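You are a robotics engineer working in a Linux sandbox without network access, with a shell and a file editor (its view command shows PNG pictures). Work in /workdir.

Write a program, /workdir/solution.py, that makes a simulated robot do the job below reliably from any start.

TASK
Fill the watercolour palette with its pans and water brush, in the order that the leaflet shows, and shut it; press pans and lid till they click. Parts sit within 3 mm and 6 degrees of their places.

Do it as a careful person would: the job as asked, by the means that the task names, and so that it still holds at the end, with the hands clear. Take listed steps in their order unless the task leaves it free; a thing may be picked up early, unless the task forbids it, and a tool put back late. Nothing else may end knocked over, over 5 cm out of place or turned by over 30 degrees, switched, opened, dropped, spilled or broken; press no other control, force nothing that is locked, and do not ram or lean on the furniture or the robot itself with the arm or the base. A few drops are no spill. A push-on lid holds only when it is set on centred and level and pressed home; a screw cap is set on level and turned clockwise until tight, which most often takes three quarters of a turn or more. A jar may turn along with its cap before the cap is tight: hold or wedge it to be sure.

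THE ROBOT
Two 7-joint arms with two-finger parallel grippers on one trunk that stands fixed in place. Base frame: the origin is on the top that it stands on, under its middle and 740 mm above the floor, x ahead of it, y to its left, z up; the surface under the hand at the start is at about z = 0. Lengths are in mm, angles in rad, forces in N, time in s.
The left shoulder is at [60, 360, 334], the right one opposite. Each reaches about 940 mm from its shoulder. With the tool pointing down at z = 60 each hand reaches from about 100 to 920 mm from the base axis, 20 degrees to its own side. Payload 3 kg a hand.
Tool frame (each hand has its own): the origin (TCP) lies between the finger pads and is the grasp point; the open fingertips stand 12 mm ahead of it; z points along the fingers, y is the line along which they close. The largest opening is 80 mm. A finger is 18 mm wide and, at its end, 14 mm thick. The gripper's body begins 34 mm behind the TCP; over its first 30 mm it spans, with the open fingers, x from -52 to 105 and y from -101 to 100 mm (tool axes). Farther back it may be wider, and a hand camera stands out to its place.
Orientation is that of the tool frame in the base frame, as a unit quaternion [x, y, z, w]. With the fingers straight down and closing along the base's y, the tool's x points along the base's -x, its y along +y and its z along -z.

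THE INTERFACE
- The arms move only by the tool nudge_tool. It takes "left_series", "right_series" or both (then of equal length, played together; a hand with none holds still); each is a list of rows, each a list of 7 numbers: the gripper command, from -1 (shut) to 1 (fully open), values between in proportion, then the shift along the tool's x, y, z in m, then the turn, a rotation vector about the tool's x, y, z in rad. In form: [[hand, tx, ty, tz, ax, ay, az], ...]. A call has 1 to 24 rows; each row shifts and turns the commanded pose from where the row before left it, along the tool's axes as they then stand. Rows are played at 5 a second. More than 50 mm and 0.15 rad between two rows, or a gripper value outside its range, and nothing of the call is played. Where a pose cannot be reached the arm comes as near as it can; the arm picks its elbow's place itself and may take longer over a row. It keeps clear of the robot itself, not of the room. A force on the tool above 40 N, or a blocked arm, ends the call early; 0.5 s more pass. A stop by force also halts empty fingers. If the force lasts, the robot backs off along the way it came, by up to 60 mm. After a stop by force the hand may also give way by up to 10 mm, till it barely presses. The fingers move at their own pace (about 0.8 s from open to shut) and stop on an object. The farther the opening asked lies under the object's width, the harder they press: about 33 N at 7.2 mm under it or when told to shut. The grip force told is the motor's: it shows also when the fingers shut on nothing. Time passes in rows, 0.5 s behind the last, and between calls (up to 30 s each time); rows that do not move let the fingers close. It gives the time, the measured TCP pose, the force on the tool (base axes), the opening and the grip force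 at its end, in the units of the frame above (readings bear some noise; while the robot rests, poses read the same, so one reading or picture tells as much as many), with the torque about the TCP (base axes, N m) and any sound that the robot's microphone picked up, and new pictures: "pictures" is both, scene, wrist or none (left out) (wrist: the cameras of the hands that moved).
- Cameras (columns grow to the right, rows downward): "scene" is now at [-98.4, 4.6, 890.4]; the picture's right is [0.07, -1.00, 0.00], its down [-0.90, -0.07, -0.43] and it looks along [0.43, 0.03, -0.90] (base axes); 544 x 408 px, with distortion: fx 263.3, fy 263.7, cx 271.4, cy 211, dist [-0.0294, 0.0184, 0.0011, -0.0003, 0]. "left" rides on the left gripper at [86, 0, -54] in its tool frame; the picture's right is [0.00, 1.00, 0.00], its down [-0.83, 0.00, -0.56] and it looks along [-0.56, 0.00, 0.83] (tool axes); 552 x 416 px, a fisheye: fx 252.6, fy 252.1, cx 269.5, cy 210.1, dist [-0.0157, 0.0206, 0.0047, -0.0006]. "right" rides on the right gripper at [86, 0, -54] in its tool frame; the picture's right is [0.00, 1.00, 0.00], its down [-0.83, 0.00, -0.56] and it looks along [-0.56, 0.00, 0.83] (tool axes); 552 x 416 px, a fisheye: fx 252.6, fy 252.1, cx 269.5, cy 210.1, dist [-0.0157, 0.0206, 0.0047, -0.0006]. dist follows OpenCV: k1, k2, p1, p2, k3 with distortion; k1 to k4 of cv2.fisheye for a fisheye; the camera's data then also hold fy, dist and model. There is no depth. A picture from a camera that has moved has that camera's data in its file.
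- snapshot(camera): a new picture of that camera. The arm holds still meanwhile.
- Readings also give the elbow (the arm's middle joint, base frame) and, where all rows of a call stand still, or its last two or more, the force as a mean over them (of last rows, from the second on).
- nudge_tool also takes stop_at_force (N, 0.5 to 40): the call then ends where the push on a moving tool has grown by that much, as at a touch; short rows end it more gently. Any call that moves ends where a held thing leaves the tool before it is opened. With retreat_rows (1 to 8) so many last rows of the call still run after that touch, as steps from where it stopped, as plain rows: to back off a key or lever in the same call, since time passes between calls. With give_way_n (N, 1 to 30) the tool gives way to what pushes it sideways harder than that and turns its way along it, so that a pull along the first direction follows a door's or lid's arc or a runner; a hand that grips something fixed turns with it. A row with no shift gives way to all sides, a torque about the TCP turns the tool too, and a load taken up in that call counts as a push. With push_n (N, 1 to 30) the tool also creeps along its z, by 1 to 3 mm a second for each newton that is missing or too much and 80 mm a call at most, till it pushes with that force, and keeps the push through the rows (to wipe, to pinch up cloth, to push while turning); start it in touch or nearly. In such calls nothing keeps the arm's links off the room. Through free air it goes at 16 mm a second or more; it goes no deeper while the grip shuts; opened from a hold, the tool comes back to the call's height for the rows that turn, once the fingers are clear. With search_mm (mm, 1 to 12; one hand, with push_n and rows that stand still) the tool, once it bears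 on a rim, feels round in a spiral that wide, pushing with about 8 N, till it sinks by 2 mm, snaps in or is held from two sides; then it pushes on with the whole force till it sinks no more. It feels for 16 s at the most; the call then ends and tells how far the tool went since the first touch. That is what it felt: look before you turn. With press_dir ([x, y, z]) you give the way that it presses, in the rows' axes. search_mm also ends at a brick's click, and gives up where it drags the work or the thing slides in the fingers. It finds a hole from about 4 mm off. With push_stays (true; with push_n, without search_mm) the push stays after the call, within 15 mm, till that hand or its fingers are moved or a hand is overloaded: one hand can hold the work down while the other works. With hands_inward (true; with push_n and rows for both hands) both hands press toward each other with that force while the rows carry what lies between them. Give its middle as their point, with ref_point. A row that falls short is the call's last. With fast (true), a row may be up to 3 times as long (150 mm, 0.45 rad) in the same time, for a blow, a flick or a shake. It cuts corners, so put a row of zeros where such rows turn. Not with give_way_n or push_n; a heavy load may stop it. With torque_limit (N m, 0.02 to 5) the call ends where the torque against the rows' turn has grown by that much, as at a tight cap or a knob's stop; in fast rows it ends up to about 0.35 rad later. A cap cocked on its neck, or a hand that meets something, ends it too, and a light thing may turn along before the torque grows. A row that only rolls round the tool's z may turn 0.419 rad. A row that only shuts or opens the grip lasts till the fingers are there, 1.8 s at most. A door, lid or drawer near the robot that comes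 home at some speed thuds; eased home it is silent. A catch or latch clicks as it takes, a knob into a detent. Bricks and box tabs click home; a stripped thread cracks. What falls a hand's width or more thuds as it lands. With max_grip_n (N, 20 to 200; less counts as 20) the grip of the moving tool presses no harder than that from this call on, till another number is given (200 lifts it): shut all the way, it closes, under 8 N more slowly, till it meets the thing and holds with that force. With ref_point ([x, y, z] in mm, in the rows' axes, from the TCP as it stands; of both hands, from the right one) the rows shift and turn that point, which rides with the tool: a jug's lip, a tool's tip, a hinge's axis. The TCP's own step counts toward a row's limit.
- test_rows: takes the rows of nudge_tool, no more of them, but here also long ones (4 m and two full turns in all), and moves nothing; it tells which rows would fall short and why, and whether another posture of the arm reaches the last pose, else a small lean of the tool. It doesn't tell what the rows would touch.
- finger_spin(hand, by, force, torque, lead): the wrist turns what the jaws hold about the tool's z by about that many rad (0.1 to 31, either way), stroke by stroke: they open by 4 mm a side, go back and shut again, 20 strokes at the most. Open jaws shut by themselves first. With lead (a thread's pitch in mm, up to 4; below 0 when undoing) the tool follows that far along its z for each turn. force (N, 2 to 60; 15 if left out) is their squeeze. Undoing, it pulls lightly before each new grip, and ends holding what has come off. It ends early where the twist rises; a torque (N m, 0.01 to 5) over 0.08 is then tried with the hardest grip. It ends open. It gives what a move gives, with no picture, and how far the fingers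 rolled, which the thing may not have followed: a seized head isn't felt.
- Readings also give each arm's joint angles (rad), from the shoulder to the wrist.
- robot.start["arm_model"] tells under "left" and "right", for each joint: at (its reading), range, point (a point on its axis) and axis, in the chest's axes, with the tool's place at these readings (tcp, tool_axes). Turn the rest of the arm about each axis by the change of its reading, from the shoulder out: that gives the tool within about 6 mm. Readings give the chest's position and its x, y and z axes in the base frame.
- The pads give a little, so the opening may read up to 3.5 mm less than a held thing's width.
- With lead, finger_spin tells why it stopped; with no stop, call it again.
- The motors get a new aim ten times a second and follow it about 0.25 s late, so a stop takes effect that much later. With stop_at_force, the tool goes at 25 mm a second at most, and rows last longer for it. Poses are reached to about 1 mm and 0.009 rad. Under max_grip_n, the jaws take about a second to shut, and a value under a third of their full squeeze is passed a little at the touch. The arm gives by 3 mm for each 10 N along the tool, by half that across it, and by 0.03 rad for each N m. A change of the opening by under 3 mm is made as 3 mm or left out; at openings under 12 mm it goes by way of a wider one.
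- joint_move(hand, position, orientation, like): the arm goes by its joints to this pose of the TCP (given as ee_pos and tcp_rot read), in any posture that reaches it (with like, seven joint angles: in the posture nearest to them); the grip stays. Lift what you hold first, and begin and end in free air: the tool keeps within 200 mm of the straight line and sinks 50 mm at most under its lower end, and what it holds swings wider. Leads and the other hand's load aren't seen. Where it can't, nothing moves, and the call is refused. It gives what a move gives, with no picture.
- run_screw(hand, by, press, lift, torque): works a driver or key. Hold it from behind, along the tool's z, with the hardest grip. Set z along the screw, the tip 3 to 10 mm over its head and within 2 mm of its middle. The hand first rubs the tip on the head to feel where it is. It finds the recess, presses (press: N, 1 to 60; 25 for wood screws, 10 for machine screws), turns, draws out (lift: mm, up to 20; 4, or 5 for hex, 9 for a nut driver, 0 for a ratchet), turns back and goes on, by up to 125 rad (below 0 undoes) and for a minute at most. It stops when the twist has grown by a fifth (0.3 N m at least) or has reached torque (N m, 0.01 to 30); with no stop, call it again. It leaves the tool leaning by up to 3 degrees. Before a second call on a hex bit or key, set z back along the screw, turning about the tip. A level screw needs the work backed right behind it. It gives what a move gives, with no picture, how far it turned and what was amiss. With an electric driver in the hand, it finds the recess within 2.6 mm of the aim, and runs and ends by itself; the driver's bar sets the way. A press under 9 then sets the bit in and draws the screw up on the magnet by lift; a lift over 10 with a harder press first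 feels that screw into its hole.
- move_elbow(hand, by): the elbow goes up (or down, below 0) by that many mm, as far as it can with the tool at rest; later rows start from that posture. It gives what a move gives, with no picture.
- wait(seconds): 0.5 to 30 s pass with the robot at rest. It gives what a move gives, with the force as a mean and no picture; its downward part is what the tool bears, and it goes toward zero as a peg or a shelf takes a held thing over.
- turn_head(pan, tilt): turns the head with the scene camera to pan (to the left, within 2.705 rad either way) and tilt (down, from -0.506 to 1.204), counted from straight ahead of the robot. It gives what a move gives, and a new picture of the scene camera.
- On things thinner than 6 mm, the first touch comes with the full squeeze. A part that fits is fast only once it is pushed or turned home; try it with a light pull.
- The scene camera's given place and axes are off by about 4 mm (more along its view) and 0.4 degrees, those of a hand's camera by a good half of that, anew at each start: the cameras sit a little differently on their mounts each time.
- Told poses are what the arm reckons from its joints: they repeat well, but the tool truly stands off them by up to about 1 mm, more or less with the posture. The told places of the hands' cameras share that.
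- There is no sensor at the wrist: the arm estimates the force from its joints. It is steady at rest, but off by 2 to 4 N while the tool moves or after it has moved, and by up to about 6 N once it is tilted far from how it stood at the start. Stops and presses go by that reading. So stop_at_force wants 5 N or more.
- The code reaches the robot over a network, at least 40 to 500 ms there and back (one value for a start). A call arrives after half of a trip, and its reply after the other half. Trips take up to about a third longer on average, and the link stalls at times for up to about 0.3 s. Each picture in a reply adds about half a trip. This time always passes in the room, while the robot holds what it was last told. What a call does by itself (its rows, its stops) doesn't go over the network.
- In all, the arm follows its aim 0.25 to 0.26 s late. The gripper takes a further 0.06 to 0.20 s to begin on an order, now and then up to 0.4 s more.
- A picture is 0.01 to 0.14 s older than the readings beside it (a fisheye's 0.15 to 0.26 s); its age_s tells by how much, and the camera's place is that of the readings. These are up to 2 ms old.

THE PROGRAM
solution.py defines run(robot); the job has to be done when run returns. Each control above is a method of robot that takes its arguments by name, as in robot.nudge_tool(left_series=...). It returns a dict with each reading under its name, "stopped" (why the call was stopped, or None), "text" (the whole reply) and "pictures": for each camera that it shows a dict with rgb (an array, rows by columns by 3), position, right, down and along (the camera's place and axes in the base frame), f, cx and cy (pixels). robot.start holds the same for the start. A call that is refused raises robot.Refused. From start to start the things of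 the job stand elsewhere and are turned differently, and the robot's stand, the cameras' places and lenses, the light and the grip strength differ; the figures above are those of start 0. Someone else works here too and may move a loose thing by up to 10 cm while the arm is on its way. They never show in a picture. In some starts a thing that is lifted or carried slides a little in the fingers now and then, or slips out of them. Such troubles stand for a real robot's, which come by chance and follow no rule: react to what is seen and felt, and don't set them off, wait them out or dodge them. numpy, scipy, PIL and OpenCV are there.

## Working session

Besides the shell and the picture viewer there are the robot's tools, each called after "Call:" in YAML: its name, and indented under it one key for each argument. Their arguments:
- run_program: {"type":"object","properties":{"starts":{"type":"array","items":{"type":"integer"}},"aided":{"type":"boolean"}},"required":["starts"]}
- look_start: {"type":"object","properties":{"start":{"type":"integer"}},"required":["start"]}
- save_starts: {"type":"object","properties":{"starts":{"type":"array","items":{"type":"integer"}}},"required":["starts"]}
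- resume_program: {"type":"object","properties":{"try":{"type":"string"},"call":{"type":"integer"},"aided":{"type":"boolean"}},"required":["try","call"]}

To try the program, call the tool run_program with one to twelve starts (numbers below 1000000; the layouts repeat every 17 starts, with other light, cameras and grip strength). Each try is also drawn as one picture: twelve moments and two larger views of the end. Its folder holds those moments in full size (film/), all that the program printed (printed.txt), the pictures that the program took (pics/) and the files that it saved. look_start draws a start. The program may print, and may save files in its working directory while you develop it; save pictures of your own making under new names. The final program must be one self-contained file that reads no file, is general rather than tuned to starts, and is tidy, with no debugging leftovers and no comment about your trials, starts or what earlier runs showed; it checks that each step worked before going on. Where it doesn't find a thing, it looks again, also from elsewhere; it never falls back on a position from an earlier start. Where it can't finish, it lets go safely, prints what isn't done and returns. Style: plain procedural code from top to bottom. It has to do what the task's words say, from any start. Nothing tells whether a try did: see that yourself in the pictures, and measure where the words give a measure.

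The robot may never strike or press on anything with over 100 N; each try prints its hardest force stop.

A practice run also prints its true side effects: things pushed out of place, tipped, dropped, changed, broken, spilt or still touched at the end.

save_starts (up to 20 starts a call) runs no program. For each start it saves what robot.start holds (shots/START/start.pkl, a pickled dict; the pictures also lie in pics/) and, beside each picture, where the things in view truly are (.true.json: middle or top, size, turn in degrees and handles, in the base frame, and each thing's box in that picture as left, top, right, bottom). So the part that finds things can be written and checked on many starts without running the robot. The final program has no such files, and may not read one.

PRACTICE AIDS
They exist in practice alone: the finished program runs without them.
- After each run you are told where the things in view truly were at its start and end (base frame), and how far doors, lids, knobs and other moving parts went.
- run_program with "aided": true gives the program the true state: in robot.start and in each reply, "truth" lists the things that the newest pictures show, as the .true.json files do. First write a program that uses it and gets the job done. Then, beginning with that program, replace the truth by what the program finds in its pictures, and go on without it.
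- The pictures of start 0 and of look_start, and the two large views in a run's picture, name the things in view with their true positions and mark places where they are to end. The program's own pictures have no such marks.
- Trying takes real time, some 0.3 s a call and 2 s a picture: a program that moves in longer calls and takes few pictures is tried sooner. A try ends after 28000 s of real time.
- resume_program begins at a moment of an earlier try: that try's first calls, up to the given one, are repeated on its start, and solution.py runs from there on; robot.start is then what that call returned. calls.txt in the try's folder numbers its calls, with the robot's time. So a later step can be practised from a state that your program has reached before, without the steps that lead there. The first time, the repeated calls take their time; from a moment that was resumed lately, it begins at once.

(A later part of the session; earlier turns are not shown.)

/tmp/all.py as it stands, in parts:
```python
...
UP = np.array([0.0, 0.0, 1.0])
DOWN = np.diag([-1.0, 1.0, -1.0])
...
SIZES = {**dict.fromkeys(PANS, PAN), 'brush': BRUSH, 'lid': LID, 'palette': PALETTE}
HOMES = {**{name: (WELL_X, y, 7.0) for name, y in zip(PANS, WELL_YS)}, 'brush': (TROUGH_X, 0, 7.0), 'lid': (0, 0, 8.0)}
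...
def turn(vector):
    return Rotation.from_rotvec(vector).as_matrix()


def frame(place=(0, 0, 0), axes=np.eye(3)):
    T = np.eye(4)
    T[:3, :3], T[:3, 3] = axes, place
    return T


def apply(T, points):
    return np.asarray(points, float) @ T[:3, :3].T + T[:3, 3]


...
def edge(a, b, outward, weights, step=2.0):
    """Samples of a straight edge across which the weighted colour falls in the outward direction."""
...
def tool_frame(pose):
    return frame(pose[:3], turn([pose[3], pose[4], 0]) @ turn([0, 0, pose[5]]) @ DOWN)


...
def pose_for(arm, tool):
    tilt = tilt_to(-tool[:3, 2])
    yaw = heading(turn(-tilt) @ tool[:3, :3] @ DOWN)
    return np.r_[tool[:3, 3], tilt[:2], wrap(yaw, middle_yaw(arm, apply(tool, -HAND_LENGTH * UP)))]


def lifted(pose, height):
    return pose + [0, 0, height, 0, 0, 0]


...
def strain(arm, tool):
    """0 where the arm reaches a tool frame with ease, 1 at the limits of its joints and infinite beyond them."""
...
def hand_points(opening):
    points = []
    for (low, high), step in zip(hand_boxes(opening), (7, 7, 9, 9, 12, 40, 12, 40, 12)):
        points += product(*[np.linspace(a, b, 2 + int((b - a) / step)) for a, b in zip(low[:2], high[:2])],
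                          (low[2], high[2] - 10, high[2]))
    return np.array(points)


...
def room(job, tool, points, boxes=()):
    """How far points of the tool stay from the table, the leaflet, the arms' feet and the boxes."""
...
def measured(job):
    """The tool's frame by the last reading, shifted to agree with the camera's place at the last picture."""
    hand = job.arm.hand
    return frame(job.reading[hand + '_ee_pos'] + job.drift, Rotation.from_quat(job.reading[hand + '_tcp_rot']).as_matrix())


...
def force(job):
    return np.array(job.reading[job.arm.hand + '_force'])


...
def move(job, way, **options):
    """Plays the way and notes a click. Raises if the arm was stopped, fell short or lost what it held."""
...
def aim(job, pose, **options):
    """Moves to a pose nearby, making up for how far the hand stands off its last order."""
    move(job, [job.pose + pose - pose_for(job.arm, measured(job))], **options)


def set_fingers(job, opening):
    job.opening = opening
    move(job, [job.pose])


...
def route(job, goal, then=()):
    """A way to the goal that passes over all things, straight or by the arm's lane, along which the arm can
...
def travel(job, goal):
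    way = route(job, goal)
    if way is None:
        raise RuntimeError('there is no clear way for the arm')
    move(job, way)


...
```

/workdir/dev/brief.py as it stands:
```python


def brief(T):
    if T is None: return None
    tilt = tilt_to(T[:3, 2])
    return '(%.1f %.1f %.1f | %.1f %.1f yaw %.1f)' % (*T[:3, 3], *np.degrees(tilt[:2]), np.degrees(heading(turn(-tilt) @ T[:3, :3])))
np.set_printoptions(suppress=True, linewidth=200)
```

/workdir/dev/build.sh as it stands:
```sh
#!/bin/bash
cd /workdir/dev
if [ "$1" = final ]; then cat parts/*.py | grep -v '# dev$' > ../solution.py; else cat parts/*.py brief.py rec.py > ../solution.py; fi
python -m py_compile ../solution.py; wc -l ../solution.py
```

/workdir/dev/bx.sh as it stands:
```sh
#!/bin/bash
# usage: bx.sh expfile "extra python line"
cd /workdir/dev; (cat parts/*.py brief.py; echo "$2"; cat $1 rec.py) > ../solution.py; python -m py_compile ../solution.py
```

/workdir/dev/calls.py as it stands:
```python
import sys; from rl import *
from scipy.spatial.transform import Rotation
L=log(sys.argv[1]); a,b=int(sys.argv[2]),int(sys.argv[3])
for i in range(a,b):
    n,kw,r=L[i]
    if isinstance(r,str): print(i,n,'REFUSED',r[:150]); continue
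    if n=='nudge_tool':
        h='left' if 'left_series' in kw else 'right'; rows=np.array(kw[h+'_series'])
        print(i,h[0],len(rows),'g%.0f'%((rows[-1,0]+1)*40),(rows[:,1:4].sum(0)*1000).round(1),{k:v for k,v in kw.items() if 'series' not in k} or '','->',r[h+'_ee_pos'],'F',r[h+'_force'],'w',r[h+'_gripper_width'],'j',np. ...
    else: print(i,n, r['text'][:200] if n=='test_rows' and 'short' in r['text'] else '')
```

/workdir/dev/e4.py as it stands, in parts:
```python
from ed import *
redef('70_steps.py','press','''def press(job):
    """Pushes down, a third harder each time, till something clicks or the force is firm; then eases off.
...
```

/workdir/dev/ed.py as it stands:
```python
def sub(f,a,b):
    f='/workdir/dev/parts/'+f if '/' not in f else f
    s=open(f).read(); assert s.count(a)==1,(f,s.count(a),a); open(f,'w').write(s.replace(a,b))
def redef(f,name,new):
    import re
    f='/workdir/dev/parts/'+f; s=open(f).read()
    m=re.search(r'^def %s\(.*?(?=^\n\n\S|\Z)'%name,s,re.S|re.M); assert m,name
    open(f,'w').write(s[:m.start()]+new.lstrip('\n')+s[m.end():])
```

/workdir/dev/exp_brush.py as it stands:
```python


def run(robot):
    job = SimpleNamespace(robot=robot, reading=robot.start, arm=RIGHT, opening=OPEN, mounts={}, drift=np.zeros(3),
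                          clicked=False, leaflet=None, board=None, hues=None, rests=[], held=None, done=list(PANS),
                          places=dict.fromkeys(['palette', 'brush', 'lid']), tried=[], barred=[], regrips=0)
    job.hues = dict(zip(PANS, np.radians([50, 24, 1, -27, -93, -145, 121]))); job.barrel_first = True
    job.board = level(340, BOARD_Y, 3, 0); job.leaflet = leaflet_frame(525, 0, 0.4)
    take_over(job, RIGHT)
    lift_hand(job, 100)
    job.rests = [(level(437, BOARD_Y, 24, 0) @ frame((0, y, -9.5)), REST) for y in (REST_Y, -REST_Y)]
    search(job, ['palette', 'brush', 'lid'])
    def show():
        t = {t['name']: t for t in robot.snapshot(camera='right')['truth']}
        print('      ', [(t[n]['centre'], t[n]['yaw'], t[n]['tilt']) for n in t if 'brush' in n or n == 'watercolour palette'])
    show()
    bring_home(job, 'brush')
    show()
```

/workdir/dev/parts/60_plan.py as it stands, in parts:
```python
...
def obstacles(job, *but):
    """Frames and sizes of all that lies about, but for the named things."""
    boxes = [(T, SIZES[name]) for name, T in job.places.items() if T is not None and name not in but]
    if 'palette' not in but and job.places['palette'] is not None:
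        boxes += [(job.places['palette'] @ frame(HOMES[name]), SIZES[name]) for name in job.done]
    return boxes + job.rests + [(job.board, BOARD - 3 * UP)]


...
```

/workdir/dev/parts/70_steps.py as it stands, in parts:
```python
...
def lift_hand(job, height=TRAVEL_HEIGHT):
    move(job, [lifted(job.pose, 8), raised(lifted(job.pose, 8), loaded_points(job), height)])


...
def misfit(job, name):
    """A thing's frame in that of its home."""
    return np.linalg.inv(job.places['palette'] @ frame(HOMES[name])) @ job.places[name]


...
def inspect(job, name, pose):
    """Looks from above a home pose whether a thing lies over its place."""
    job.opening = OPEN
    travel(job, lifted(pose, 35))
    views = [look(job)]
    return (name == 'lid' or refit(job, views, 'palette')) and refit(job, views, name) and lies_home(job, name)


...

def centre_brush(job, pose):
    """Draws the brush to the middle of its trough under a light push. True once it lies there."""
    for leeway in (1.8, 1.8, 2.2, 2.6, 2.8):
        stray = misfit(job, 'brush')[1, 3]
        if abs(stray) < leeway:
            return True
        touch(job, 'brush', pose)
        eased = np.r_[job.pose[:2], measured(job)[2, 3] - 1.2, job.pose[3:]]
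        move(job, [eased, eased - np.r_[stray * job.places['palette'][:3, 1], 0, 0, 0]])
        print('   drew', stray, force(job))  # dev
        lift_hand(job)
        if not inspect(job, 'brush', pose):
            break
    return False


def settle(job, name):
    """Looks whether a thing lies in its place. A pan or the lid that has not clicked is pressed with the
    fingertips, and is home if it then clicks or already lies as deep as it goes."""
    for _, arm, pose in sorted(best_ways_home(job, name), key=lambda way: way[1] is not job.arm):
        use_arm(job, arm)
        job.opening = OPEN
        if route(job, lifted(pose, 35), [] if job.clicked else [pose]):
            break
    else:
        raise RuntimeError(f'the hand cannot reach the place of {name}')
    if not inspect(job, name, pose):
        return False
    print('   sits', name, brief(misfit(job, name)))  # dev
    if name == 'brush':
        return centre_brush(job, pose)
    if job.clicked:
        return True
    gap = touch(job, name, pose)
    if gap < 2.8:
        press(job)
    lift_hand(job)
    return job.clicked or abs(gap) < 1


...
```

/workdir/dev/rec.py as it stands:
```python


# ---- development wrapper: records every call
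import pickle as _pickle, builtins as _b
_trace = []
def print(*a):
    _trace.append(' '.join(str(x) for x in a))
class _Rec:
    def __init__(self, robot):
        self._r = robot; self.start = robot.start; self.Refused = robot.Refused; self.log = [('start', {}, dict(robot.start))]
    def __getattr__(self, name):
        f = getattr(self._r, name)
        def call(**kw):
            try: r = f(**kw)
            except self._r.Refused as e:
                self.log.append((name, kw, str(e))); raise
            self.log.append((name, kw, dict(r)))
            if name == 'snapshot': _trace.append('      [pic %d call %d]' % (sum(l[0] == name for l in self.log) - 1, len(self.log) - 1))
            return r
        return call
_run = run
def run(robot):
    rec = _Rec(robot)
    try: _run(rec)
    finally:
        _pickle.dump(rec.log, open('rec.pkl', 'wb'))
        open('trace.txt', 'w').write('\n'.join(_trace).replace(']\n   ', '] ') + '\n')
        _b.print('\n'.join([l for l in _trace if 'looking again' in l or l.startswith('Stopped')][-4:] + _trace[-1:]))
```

```bash
cd /workdir/dev; head -60 ../runs/028_start112/trace.txt | cut -c1-200; python calls.py 028_start112 1 30
```

```text
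      [pic 0 call 7]
mount right [-2.65258626  0.93662774  0.99268536] 0 0
      [pic 1 call 11]    [pic 2 call 15] refit palette 0 True (260.9 390.4 11.1 | 0.0 0.1 yaw -0.1)
   refit brush 0 True (244.0 386.8 19.7 | 0.1 0.0 yaw 0.8)
   refit lid 0 True (359.3 389.2 15.5 | 0.2 -0.2 yaw -0.4)
      [pic 3 call 16]     [([244.0, 387.0, 19.0], -8.0, 89), ([261.0, 391.0, 11.0], -90.0, 0)]    [pic 4 call 21] refit palette 0.65 False (261.6 389.3 10.7 | -0.1 0.3 yaw -0.2)
   refit brush 0.84 False (245.1 385.4 19.7 | -0.1 -0.0 yaw 0.2)
   sits brush (0.4 -3.9 1.9 | -0.0 -0.3 yaw 0.4)
brush: the arm fell short; looking again
      [pic 5 call 32]    [pic 6 call 36] refit palette 0.65 False (260.9 390.4 11.1 | 0.0 0.1 yaw -0.1)
   refit brush 0 True (244.0 386.7 19.8 | 0.1 0.0 yaw 0.8)
   refit lid 0.82 False (359.7 389.3 15.2 | 0.1 -0.1 yaw -0.3)
      [pic 7 call 41] refit palette 0.67 False (261.7 389.3 10.8 | -0.1 0.4 yaw -0.2)
   refit brush 0.91 False (245.2 385.3 19.9 | -0.1 -0.0 yaw 0.1)
   sits brush (0.4 -4.1 1.9 | 0.0 -0.4 yaw 0.3)
brush: the arm fell short; looking again
      [pic 8 call 52]    [pic 9 call 56] refit palette 0.64 False (261.0 390.6 10.9 | 0.1 0.0 yaw -0.1)
   refit brush 0 True (244.0 386.8 19.7 | 0.1 0.0 yaw 0.9)
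   refit lid 0.87 False (359.7 389.4 15.0 | 0.2 -0.2 yaw -0.2)
      [pic 10 call 61] refit palette 0.64 False (261.6 389.4 10.5 | -0.1 0.4 yaw -0.2)
   refit brush 0.87 False (245.0 385.4 19.5 | -0.1 -0.0 yaw 0.3)
   sits brush (0.3 -4.0 1.9 | -0.0 -0.4 yaw 0.5)
brush: the arm fell short; looking again
      [pic 11 call 72]    [pic 12 call 76] refit palette 0.62 False (260.9 390.2 11.0 | 0.1 0.1 yaw -0.1)
   refit brush 0 True (244.0 386.5 19.8 | 0.2 0.0 yaw 0.8)
   refit lid 0.82 False (359.6 389.1 15.1 | 0.2 -0.1 yaw -0.2)
      [pic 13 call 81] refit palette 0.66 False (261.5 389.3 10.9 | -0.1 0.3 yaw -0.2)
   refit brush 0.9 False (245.0 385.4 19.8 | -0.1 -0.0 yaw 0.2)
   sits brush (0.4 -4.0 1.8 | -0.0 -0.3 yaw 0.3)
brush: the arm fell short; looking again
      [pic 14 call 92]    [pic 15 call 96] refit palette 0.63 False (260.9 390.3 11.1 | 0.0 0.1 yaw -0.1)
   refit brush 0 True (244.1 386.8 19.6 | 0.2 0.0 yaw 1.0)
   refit lid 0.83 False (359.7 389.3 15.1 | 0.2 -0.2 yaw -0.3)
      [pic 16 call 101] refit palette 0.65 False (261.6 389.3 10.9 | -0.1 0.4 yaw -0.2)
   refit brush 0.9 False (244.9 385.4 19.7 | -0.1 -0.0 yaw 0.2)
   sits brush (0.3 -4.0 1.7 | 0.0 -0.4 yaw 0.4)
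brush: the arm fell short; looking again
      [pic 17 call 112]    [pic 18 call 116] refit palette 0.6 False (261.0 390.2 10.9 | 0.1 0.0 yaw -0.0)
   refit brush 0 True (244.2 386.7 19.8 | 1.1 0.0 yaw 1.1)
   refit lid 0.81 False (360.1 389.3 14.8 | 0.2 -0.2 yaw -0.2)
      [pic 19 call 121] refit palette 0.66 False (261.6 389.3 10.8 | -0.1 0.4 yaw -0.2)
   refit brush 0.9 False (245.0 385.4 19.8 | -0.1 -0.0 yaw 0.2)
   sits brush (0.4 -4.0 1.9 | 0.0 -0.4 yaw 0.4)
brush: the arm fell short; looking again
      [pic 20 call 132]    [pic 21 call 136] refit palette 0.61 False (261.0 390.5 10.9 | 0.1 0.1 yaw 0.0)
   refit brush 0 True (243.1 451.5 20.0 | -6.2 0.0 yaw 179.9)
   refit lid 0.78 False (359.8 389.4 15.0 | 0.2 -0.1 yaw -0.3)
brush: there is no way to take brush; looking again
      [pic 22 call 145]    [pic 23 call 149] refit palette 0.62 False (260.8 389.9 11.8 | -0.1 0.1 yaw -0.0)
   refit brush 0 True (244.0 386.2 20.6 | 0.2 0.0 yaw 0.9)
   refit lid 0.81 False (359.8 389.1 15.2 | 0.2 -0.1 yaw -0.1)
      [pic 24 call 154] refit palette 0.65 False (261.6 389.4 10.9 | -0.1 0.2 yaw -0.2)
   refit brush 0.87 False (245.0 385.4 20.1 | -0.1 -0.0 yaw 0.2)
   sits brush (0.4 -4.1 2.2 | 0.0 -0.2 yaw 0.4)
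brush: the arm fell short; looking again
      [pic 25 call 165]    [pic 26 call 169] refit palette 0.65 False (260.9 390.5 11.1 | 0.0 0.1 yaw -0.1)
   refit brush 0 True (244.0 386.8 19.6 | 0.2 0.0 yaw 0.9)
   refit lid 0.79 False (359.7 389.4 15.1 | 0.1 -0.2 yaw -0.3)
      [pic 27 call 174] refit palette 0.64 False (261.7 389.5 10.7 | -0.1 0.3 yaw -0.2)
   refit brush 0.86 False (245.2 385.5 19.7 | -0.1 -0.0 yaw 0.1)
1 r 2 g80 [ -6.5  14.6 -47. ]  -> [248.1, 400.1, 128.9] F [0.7, -0.6, 0.5] w 80.0 j   
2 test_rows 
3 r 16 g80 [ 110.7 -268.3 -348.8]  -> [430.1, 69.9, 429.4] F [1.0, -1.1, -1.6] w 80.0 j   
4 joint_move 
5 r 1 g80 [ 0. -0.  0.]  -> [430.2, 69.8, 429.5] F [1.2, -1.2, -1.6] w 80.0 j   
6 wait 
7 snapshot 
8 test_rows 
9 r 8 g80 [129.7 100.6 209.6]  -> [300.4, 171.3, 220.6] F [-0.3, -0.3, 0.4] w 80.0 j   
10 wait 
11 snapshot 
12 test_rows 
13 r 6 g80 [  0. 170.   0.]  -> [300.6, 341.1, 220.7] F [1.3, -3.0, -0.2] w 80.0 j   
14 wait 
15 snapshot 
16 snapshot 
17 test_rows 
18 test_rows 
19 r 16 g80 [ -1.7  50.4 150. ]  -> [247.8, 399.4, 79.5] F [-0.2, -1.7, -0.9] w 80.0 j   
20 wait 
21 snapshot 
22 r 1 g0 [ 0. -0.  0.]  -> [248.0, 399.4, 79.5] F [-0.3, -2.0, -1.0] w 0.0 j   
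23 r 1 g0 [ 6.2  1.5 30.8]  -> [242.0, 398.9, 62.7] F [-0.9, -1.1, -0.1] w 0.0 j   
24 r 1 g9 [-0. -0.  0.]  -> [241.9, 398.7, 62.5] F [-1.2, -1.0, -0.1] w 9.9 j   
25 r 2 g9 [ -1.4   3.2 -10.3]  -> [242.5, 399.1, 73.0] F [-0.3, -1.1, -0.4] w 9.9 j   
26 test_rows 
27 r 16 g80 [ 108.4 -261.8 -403.2]  -> [428.6, 69.7, 430.6] F [1.7, -1.4, 0.2] w 80.0 j   
28 joint_move 
29 test_rows 
```

```bash
cd /workdir/dev; python - <<'E'
from ed import *
redef('70_steps.py','touch','''
def tips_on(job, name, pose):
    """The pose, turned like the given one, in which the shut fingertips touch the top of a thing at home."""
    fingers = hand_points(0) @ tool_frame(pose)[:3, :3].T
    tips = fingers[fingers[:, 2] < fingers[:, 2].min() + 0.5].mean(axis=0)
    return np.r_[apply(job.places['palette'], HOMES[name] + SIZES[name] * UP / 2) - tips, pose[3:]]


def touch(job, pose, depth):
    """Aims the shut fingertips so far below a pose, and tells how far above it they come to stand."""
    set_fingers(job, 0)
    for gap in (9, -depth):
        aim(job, lifted(pose, gap))
    print('   fingertips', measured(job)[2, 3] - pose[2], force(job))  # dev
    return measured(job)[2, 3] - pose[2]


def draw_brush(job, distance):
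    """Draws the brush along its trough, under a light push of the fingertips' edge."""
    palette, boxes = job.places['palette'], obstacles(job, 'brush', 'palette')
    for lean, yaw in product((0.3, -0.3, 0.6, -0.6), (0, np.pi)):
        tool = palette @ frame(HOMES['brush'], turn([0, lean, 0]) @ turn([0, 0, yaw]) @ DOWN)
        pose, step = tips_on(job, 'brush', pose_for(job.arm, tool)), np.r_[distance * palette[:3, 1], 0, 0, 0]
        if (strain(job.arm, tool_frame(pose)) < 0.7 and room(job, tool_frame(pose), hand_points(0), boxes) > 5
                and route(job, lifted(pose, 25), [lifted(pose, -3), lifted(pose, -3) + step])):
            job.opening = 0
            travel(job, lifted(pose, 25))
            touch(job, pose, 2.5)
            eased = np.r_[job.pose[:2], measured(job)[2, 3] - 1.2, job.pose[3:]]
            move(job, [eased, eased + step])
            print('   drew', distance, np.round(pose, 2), force(job))  # dev
            lift_hand(job)
            return
    raise RuntimeError('the fingertips cannot reach the brush')
''')
redef('70_steps.py','centre_brush','''
def centre_brush(job, pose):
    """Brings the brush to the middle of its trough, looking from above its home pose. True once it lies there."""
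    for leeway in (1.8, 1.8, 2.2, 2.6, 2.8):
        stray = misfit(job, 'brush')[1, 3]
        if abs(stray) < leeway:
            return True
        draw_brush(job, -stray)
        if not inspect(job, 'brush', pose):
            break
    return False
''')
sub('70_steps.py',"gap = touch(job, name, pose)","gap = touch(job, tips_on(job, name, pose), 1.5)")
E
sed -i 's/^    bring_home(job, .brush.)/    print(settle(job, "brush"))/' exp_brush.py; ./bx.sh exp_brush.py 'BOARD_Y=390'
```

```text
(no output)
```

Call:
resume_program:
  try: "027_start112"
  call: 476
  aided: true

```text
start 112: the program ran to its end; ended at 637 s after 46 calls; force stops 0; side effects: none; picture: runs/029_start112/film.png
truly, at the start (base frame, mm): water brush middle [436.0, 390.0, 24.0], turned -180.0 degrees; watercolour pan middle [439.0, 190.0, 12.0], turned 55.0 degrees; watercolour pan middle [472.0, 400.0, 10.0], turned 4.0 degrees; watercolour pan middle [455.0, 275.0, 12.0], turned -80.0 degrees; watercolour pan middle [476.0, 513.0, 9.0], turned 101.0 degrees; watercolour pan middle [203.0, 523.0, 9.0], turned -162.0 degrees; watercolour pan middle [223.0, 576.0, 12.0], turned -29.0 degrees; watercolour pan middle [442.0, 589.0, 12.0], turned 29.0 degrees; palette lid middle [360.0, 390.0, 16.0], turned -90.0 degrees; small board middle [340.0, 390.0, 12.0], turned -90.0 degrees; watercolour palette middle [260.0, 390.0, 11.0], turned -90.0 degrees; pocket palette leaflet middle [614.0, 348.0, 133.0], turned -88.0 degrees; yellow t-shirt middle [310.0, -48.0, 18.0], its own corners (two of the hem, then the upper outer ends) [[355.0, 16.0, 1.0], [324.0, 77.0, 2.0], [250.0, 6.0, 44.0], [391.0, 22.0, 16.0]], the middle of its top edge [319.0, -133.0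, 34.0], 29% lying open
truly, at the end (base frame, mm): water brush middle [244.0, 390.0, 18.0], turned 1.0 degrees; watercolour pan middle [269.0, 466.0, 18.0], turned -90.0 degrees; watercolour pan middle [269.0, 441.0, 18.0], turned -90.0 degrees; watercolour pan middle [269.0, 416.0, 18.0], turned -90.0 degrees; watercolour pan middle [269.0, 391.0, 18.0], turned 90.0 degrees; watercolour pan middle [269.0, 366.0, 18.0], turned 89.0 degrees; watercolour pan middle [269.0, 341.0, 18.0], turned -90.0 degrees; watercolour pan middle [269.0, 316.0, 18.0], turned -90.0 degrees; palette lid middle [360.0, 390.0, 16.0], turned -90.0 degrees; watercolour palette middle [261.0, 391.0, 11.0], turned -90.0 degrees; small board middle [340.0, 390.0, 12.0], turned -90.0 degrees; pocket palette leaflet middle [614.0, 348.0, 133.0], turned -88.0 degrees
       [([244.0, 390.0, 18.0], 1.0, 90), ([261.0, 391.0, 11.0], -90.0, 0)]
```

```bash
cd /workdir/dev; head -60 ../runs/029_start112/trace.txt | cut -c1-200; python calls.py 029_start112 17 60
```

```text
      [pic 0 call 7]
mount right [-2.67385417  0.93976086  0.97911285] 0 0
      [pic 1 call 11]    [pic 2 call 15] refit palette 0 True (260.9 390.3 11.2 | 0.0 0.1 yaw -0.1)
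   refit brush 0 True (244.2 386.8 19.7 | 0.2 0.0 yaw 1.0)
   refit lid 0 True (359.7 389.1 15.2 | 0.3 -1.3 yaw -0.2)
      [pic 3 call 16]     [([244.0, 387.0, 19.0], -8.0, 89), ([261.0, 391.0, 11.0], -90.0, 0)]    [pic 4 call 21] refit palette 0.66 False (261.6 389.2 10.7 | -0.1 0.4 yaw -0.2)
   refit brush 0.92 False (245.0 385.3 19.5 | -0.1 -0.0 yaw 0.3)
   sits brush (0.4 -3.9 1.7 | -0.0 -0.4 yaw 0.4)
   fingertips 0.9101166870919641 [-0.1 -0.8  7.7] drew 3.9418430377019718 [239.69 389.3   37.96  -0.     0.31   3.14] [-0.3 -2.2 -0.3]    [pic 5 call 33] refit palette 0.73 False (261.5 389.4 10.7 | -
   refit brush 0.92 False (244.9 386.5 18.8 | 0.2 0.0 yaw 0.1)
   fingertips -0.10796607881007958 [-0.7 -4.2  5.2] drew 2.8876850965843914 [239.61 389.47  38.    -0.     0.31   3.14] [ 0.  -2.5  1.2]    [pic 6 call 45] refit palette 0.78 False (261.4 389.3 10.8 |
   refit brush 0.9 False (244.9 388.2 18.6 | 0.2 0.0 yaw 0.0)
True
      [pic 7 call 46]     [([244.0, 390.0, 18.0], 1.0, 90), ([261.0, 391.0, 11.0], -90.0, 0)]
17 test_rows 
18 test_rows 
19 r 16 g80 [ -1.6  50.4 149.9]  -> [245.0, 397.4, 80.0] F [-0.4, -1.0, 0.4] w 80.0 j   
20 wait 
21 snapshot 
22 test_rows 
23 test_rows 
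24 r 22 g0 [ -34.2 -131.     3.4]  -> [238.6, 388.5, 64.2] F [-0.5, -1.8, 1.1] w 0.0 j   
25 r 1 g0 [0. 0. 0.]  -> [238.3, 388.7, 64.5] F [-1.2, -1.0, -1.3] w 0.0 j   
26 r 1 g0 [ 6.  -1.1 15.8]  -> [239.7, 389.7, 48.1] F [-0.1, -1.4, 1.6] w 0.0 j   
27 r 1 g0 [ 3.2 -0.1 11.6]  -> [239.1, 390.6, 39.5] F [-0.1, -0.8, 7.7] w 0.0 j   
28 r 2 g0 [-1.1 -3.9 -3.5]  -> [239.3, 393.5, 38.9] F [-0.3, -2.2, -0.3] w 0.0 j   
29 r 2 g0 [ -5.    0.1 -15.8]  -> [238.9, 393.8, 56.5] F [0.1, -1.7, 0.3] w 0.0 j   
30 test_rows 
31 r 16 g80 [ -4.4  -2.7 -25. ]  -> [245.1, 397.6, 80.5] F [-0.8, 0.1, -0.8] w 80.0 j   
32 wait 
33 snapshot 
34 test_rows 
35 test_rows 
36 r 22 g0 [ -34.3 -131.2    3.4]  -> [237.6, 388.4, 65.2] F [0.0, -1.3, 0.5] w 0.0 j   
37 r 1 g0 [ 0.  0. -0.]  -> [238.1, 388.7, 64.9] F [-1.6, 0.5, 1.5] w 0.0 j   
38 r 1 g0 [ 6.4 -1.3 16.2]  -> [239.5, 390.0, 48.2] F [-0.7, -1.7, -0.6] w 0.0 j   
39 r 1 g0 [ 3.5 -0.  11.7]  -> [239.7, 390.4, 38.4] F [-0.7, -4.2, 5.2] w 0.0 j   
40 r 2 g0 [-1.  -2.9 -3.1]  -> [239.3, 393.2, 38.2] F [0.0, -2.5, 1.2] w 0.0 j   
41 r 2 g0 [ -5.3   0.1 -16.7]  -> [239.6, 393.2, 56.2] F [0.5, -2.0, 0.3] w 0.0 j   
42 test_rows 
43 r 16 g80 [ -5.3  -3.  -24.9]  -> [245.4, 398.0, 80.9] F [-1.3, -2.0, -1.1] w 79.7 j   
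44 wait 
45 snapshot 
46 snapshot Traceback (most recent call last):
  File "/workdir/dev/calls.py", line 5, in <module>
    n,kw,r=L[i]
           ~^^^
IndexError: list index out of range
```

```bash
cd /workdir/dev; python - <<'E'
from ed import *
sub('70_steps.py',"""            touch(job, pose, 2.5)
            eased = np.r_[job.pose[:2], measured(job)[2, 3] - 1.2, job.pose[3:]]
            move(job, [eased, eased + step])
""","""            touch(job, pose, 2.2)
            move(job, [job.pose + step])
""")
E
./bx.sh exp_brush.py 'BOARD_Y=390'
```

```text
(no output)
```

Call:
resume_program:
  try: "027_start112"
  call: 476
  aided: true

```text
start 112: the program ran to its end; ended at 621 s after 34 calls; force stops 0; side effects: none; picture: runs/030_start112/film.png
truly, at the start (base frame, mm): water brush middle [436.0, 390.0, 24.0], turned -180.0 degrees; watercolour pan middle [439.0, 190.0, 12.0], turned 55.0 degrees; watercolour pan middle [472.0, 400.0, 10.0], turned 4.0 degrees; watercolour pan middle [455.0, 275.0, 12.0], turned -80.0 degrees; watercolour pan middle [476.0, 513.0, 9.0], turned 101.0 degrees; watercolour pan middle [203.0, 523.0, 9.0], turned -162.0 degrees; watercolour pan middle [223.0, 576.0, 12.0], turned -29.0 degrees; watercolour pan middle [442.0, 589.0, 12.0], turned 29.0 degrees; palette lid middle [360.0, 390.0, 16.0], turned -90.0 degrees; small board middle [340.0, 390.0, 12.0], turned -90.0 degrees; watercolour palette middle [260.0, 390.0, 11.0], turned -90.0 degrees; pocket palette leaflet middle [614.0, 348.0, 133.0], turned -88.0 degrees; yellow t-shirt middle [310.0, -48.0, 18.0], its own corners (two of the hem, then the upper outer ends) [[355.0, 16.0, 1.0], [324.0, 77.0, 2.0], [250.0, 6.0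, 44.0], [391.0, 22.0, 16.0]], the middle of its top edge [319.0, -133.0, 34.0], 29% lying open
truly, at the end (base frame, mm): water brush middle [244.0, 390.0, 18.0], turned 0.0 degrees; watercolour pan middle [269.0, 466.0, 18.0], turned -90.0 degrees; watercolour pan middle [269.0, 441.0, 18.0], turned -90.0 degrees; watercolour pan middle [269.0, 416.0, 18.0], turned -90.0 degrees; watercolour pan middle [269.0, 391.0, 18.0], turned 90.0 degrees; watercolour pan middle [269.0, 366.0, 18.0], turned 89.0 degrees; watercolour pan middle [269.0, 341.0, 18.0], turned -90.0 degrees; watercolour pan middle [269.0, 316.0, 18.0], turned -90.0 degrees; palette lid middle [360.0, 390.0, 16.0], turned -90.0 degrees; watercolour palette middle [261.0, 391.0, 11.0], turned -90.0 degrees; small board middle [340.0, 390.0, 12.0], turned -90.0 degrees; pocket palette leaflet middle [614.0, 348.0, 133.0], turned -88.0 degrees; yellow t-shirt middle [310.0, -48.0, 18.0], its own corners (two of the hem, then the upper outer ends) [[355.0, 16.0, 1.0], [324.0, 77.0, 2.0], [250.0, 6.0, 44.0], [391.0, 22.0, 16.0]], the middle of its top edge [319.0, -133.0, 34.0], 29% lying open
       [([244.0, 390.0, 18.0], 0.0, 90), ([261.0, 391.0, 11.0], -90.0, 0)]
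```

```bash
cd /workdir/dev; tail -n +6 ../runs/030_start112/trace.txt | cut -c1-260
```

```text
      [pic 3 call 16]     [([244.0, 387.0, 19.0], -8.0, 89), ([261.0, 391.0, 11.0], -90.0, 0)]    [pic 4 call 21] refit palette 0.67 False (261.7 389.3 11.0 | -0.0 0.3 yaw -0.2)
   refit brush 0.9 False (245.1 385.4 20.0 | -0.1 -0.0 yaw 0.3)
   sits brush (0.4 -4.0 1.9 | -0.1 -0.3 yaw 0.4)
   fingertips 0.860826066344373 [-1.1 -2.2  6.1] drew 3.9688693380707036 [239.8  389.35  38.27   0.     0.31   3.14] [ 0.5 -5.2  3.8]    [pic 5 call 33] refit palette 0.67 False (261.7 389.2 10.9 | -0.1 0.3 yaw -0.2)
   refit brush 0.94 False (245.1 388.2 19.1 | 0.2 0.0 yaw -0.0)
True
      [pic 6 call 34]     [([244.0, 390.0, 18.0], 0.0, 90), ([261.0, 391.0, 11.0], -90.0, 0)]
```

```bash
cd /workdir/dev; ./build.sh
```

```text
1596 ../solution.py
```

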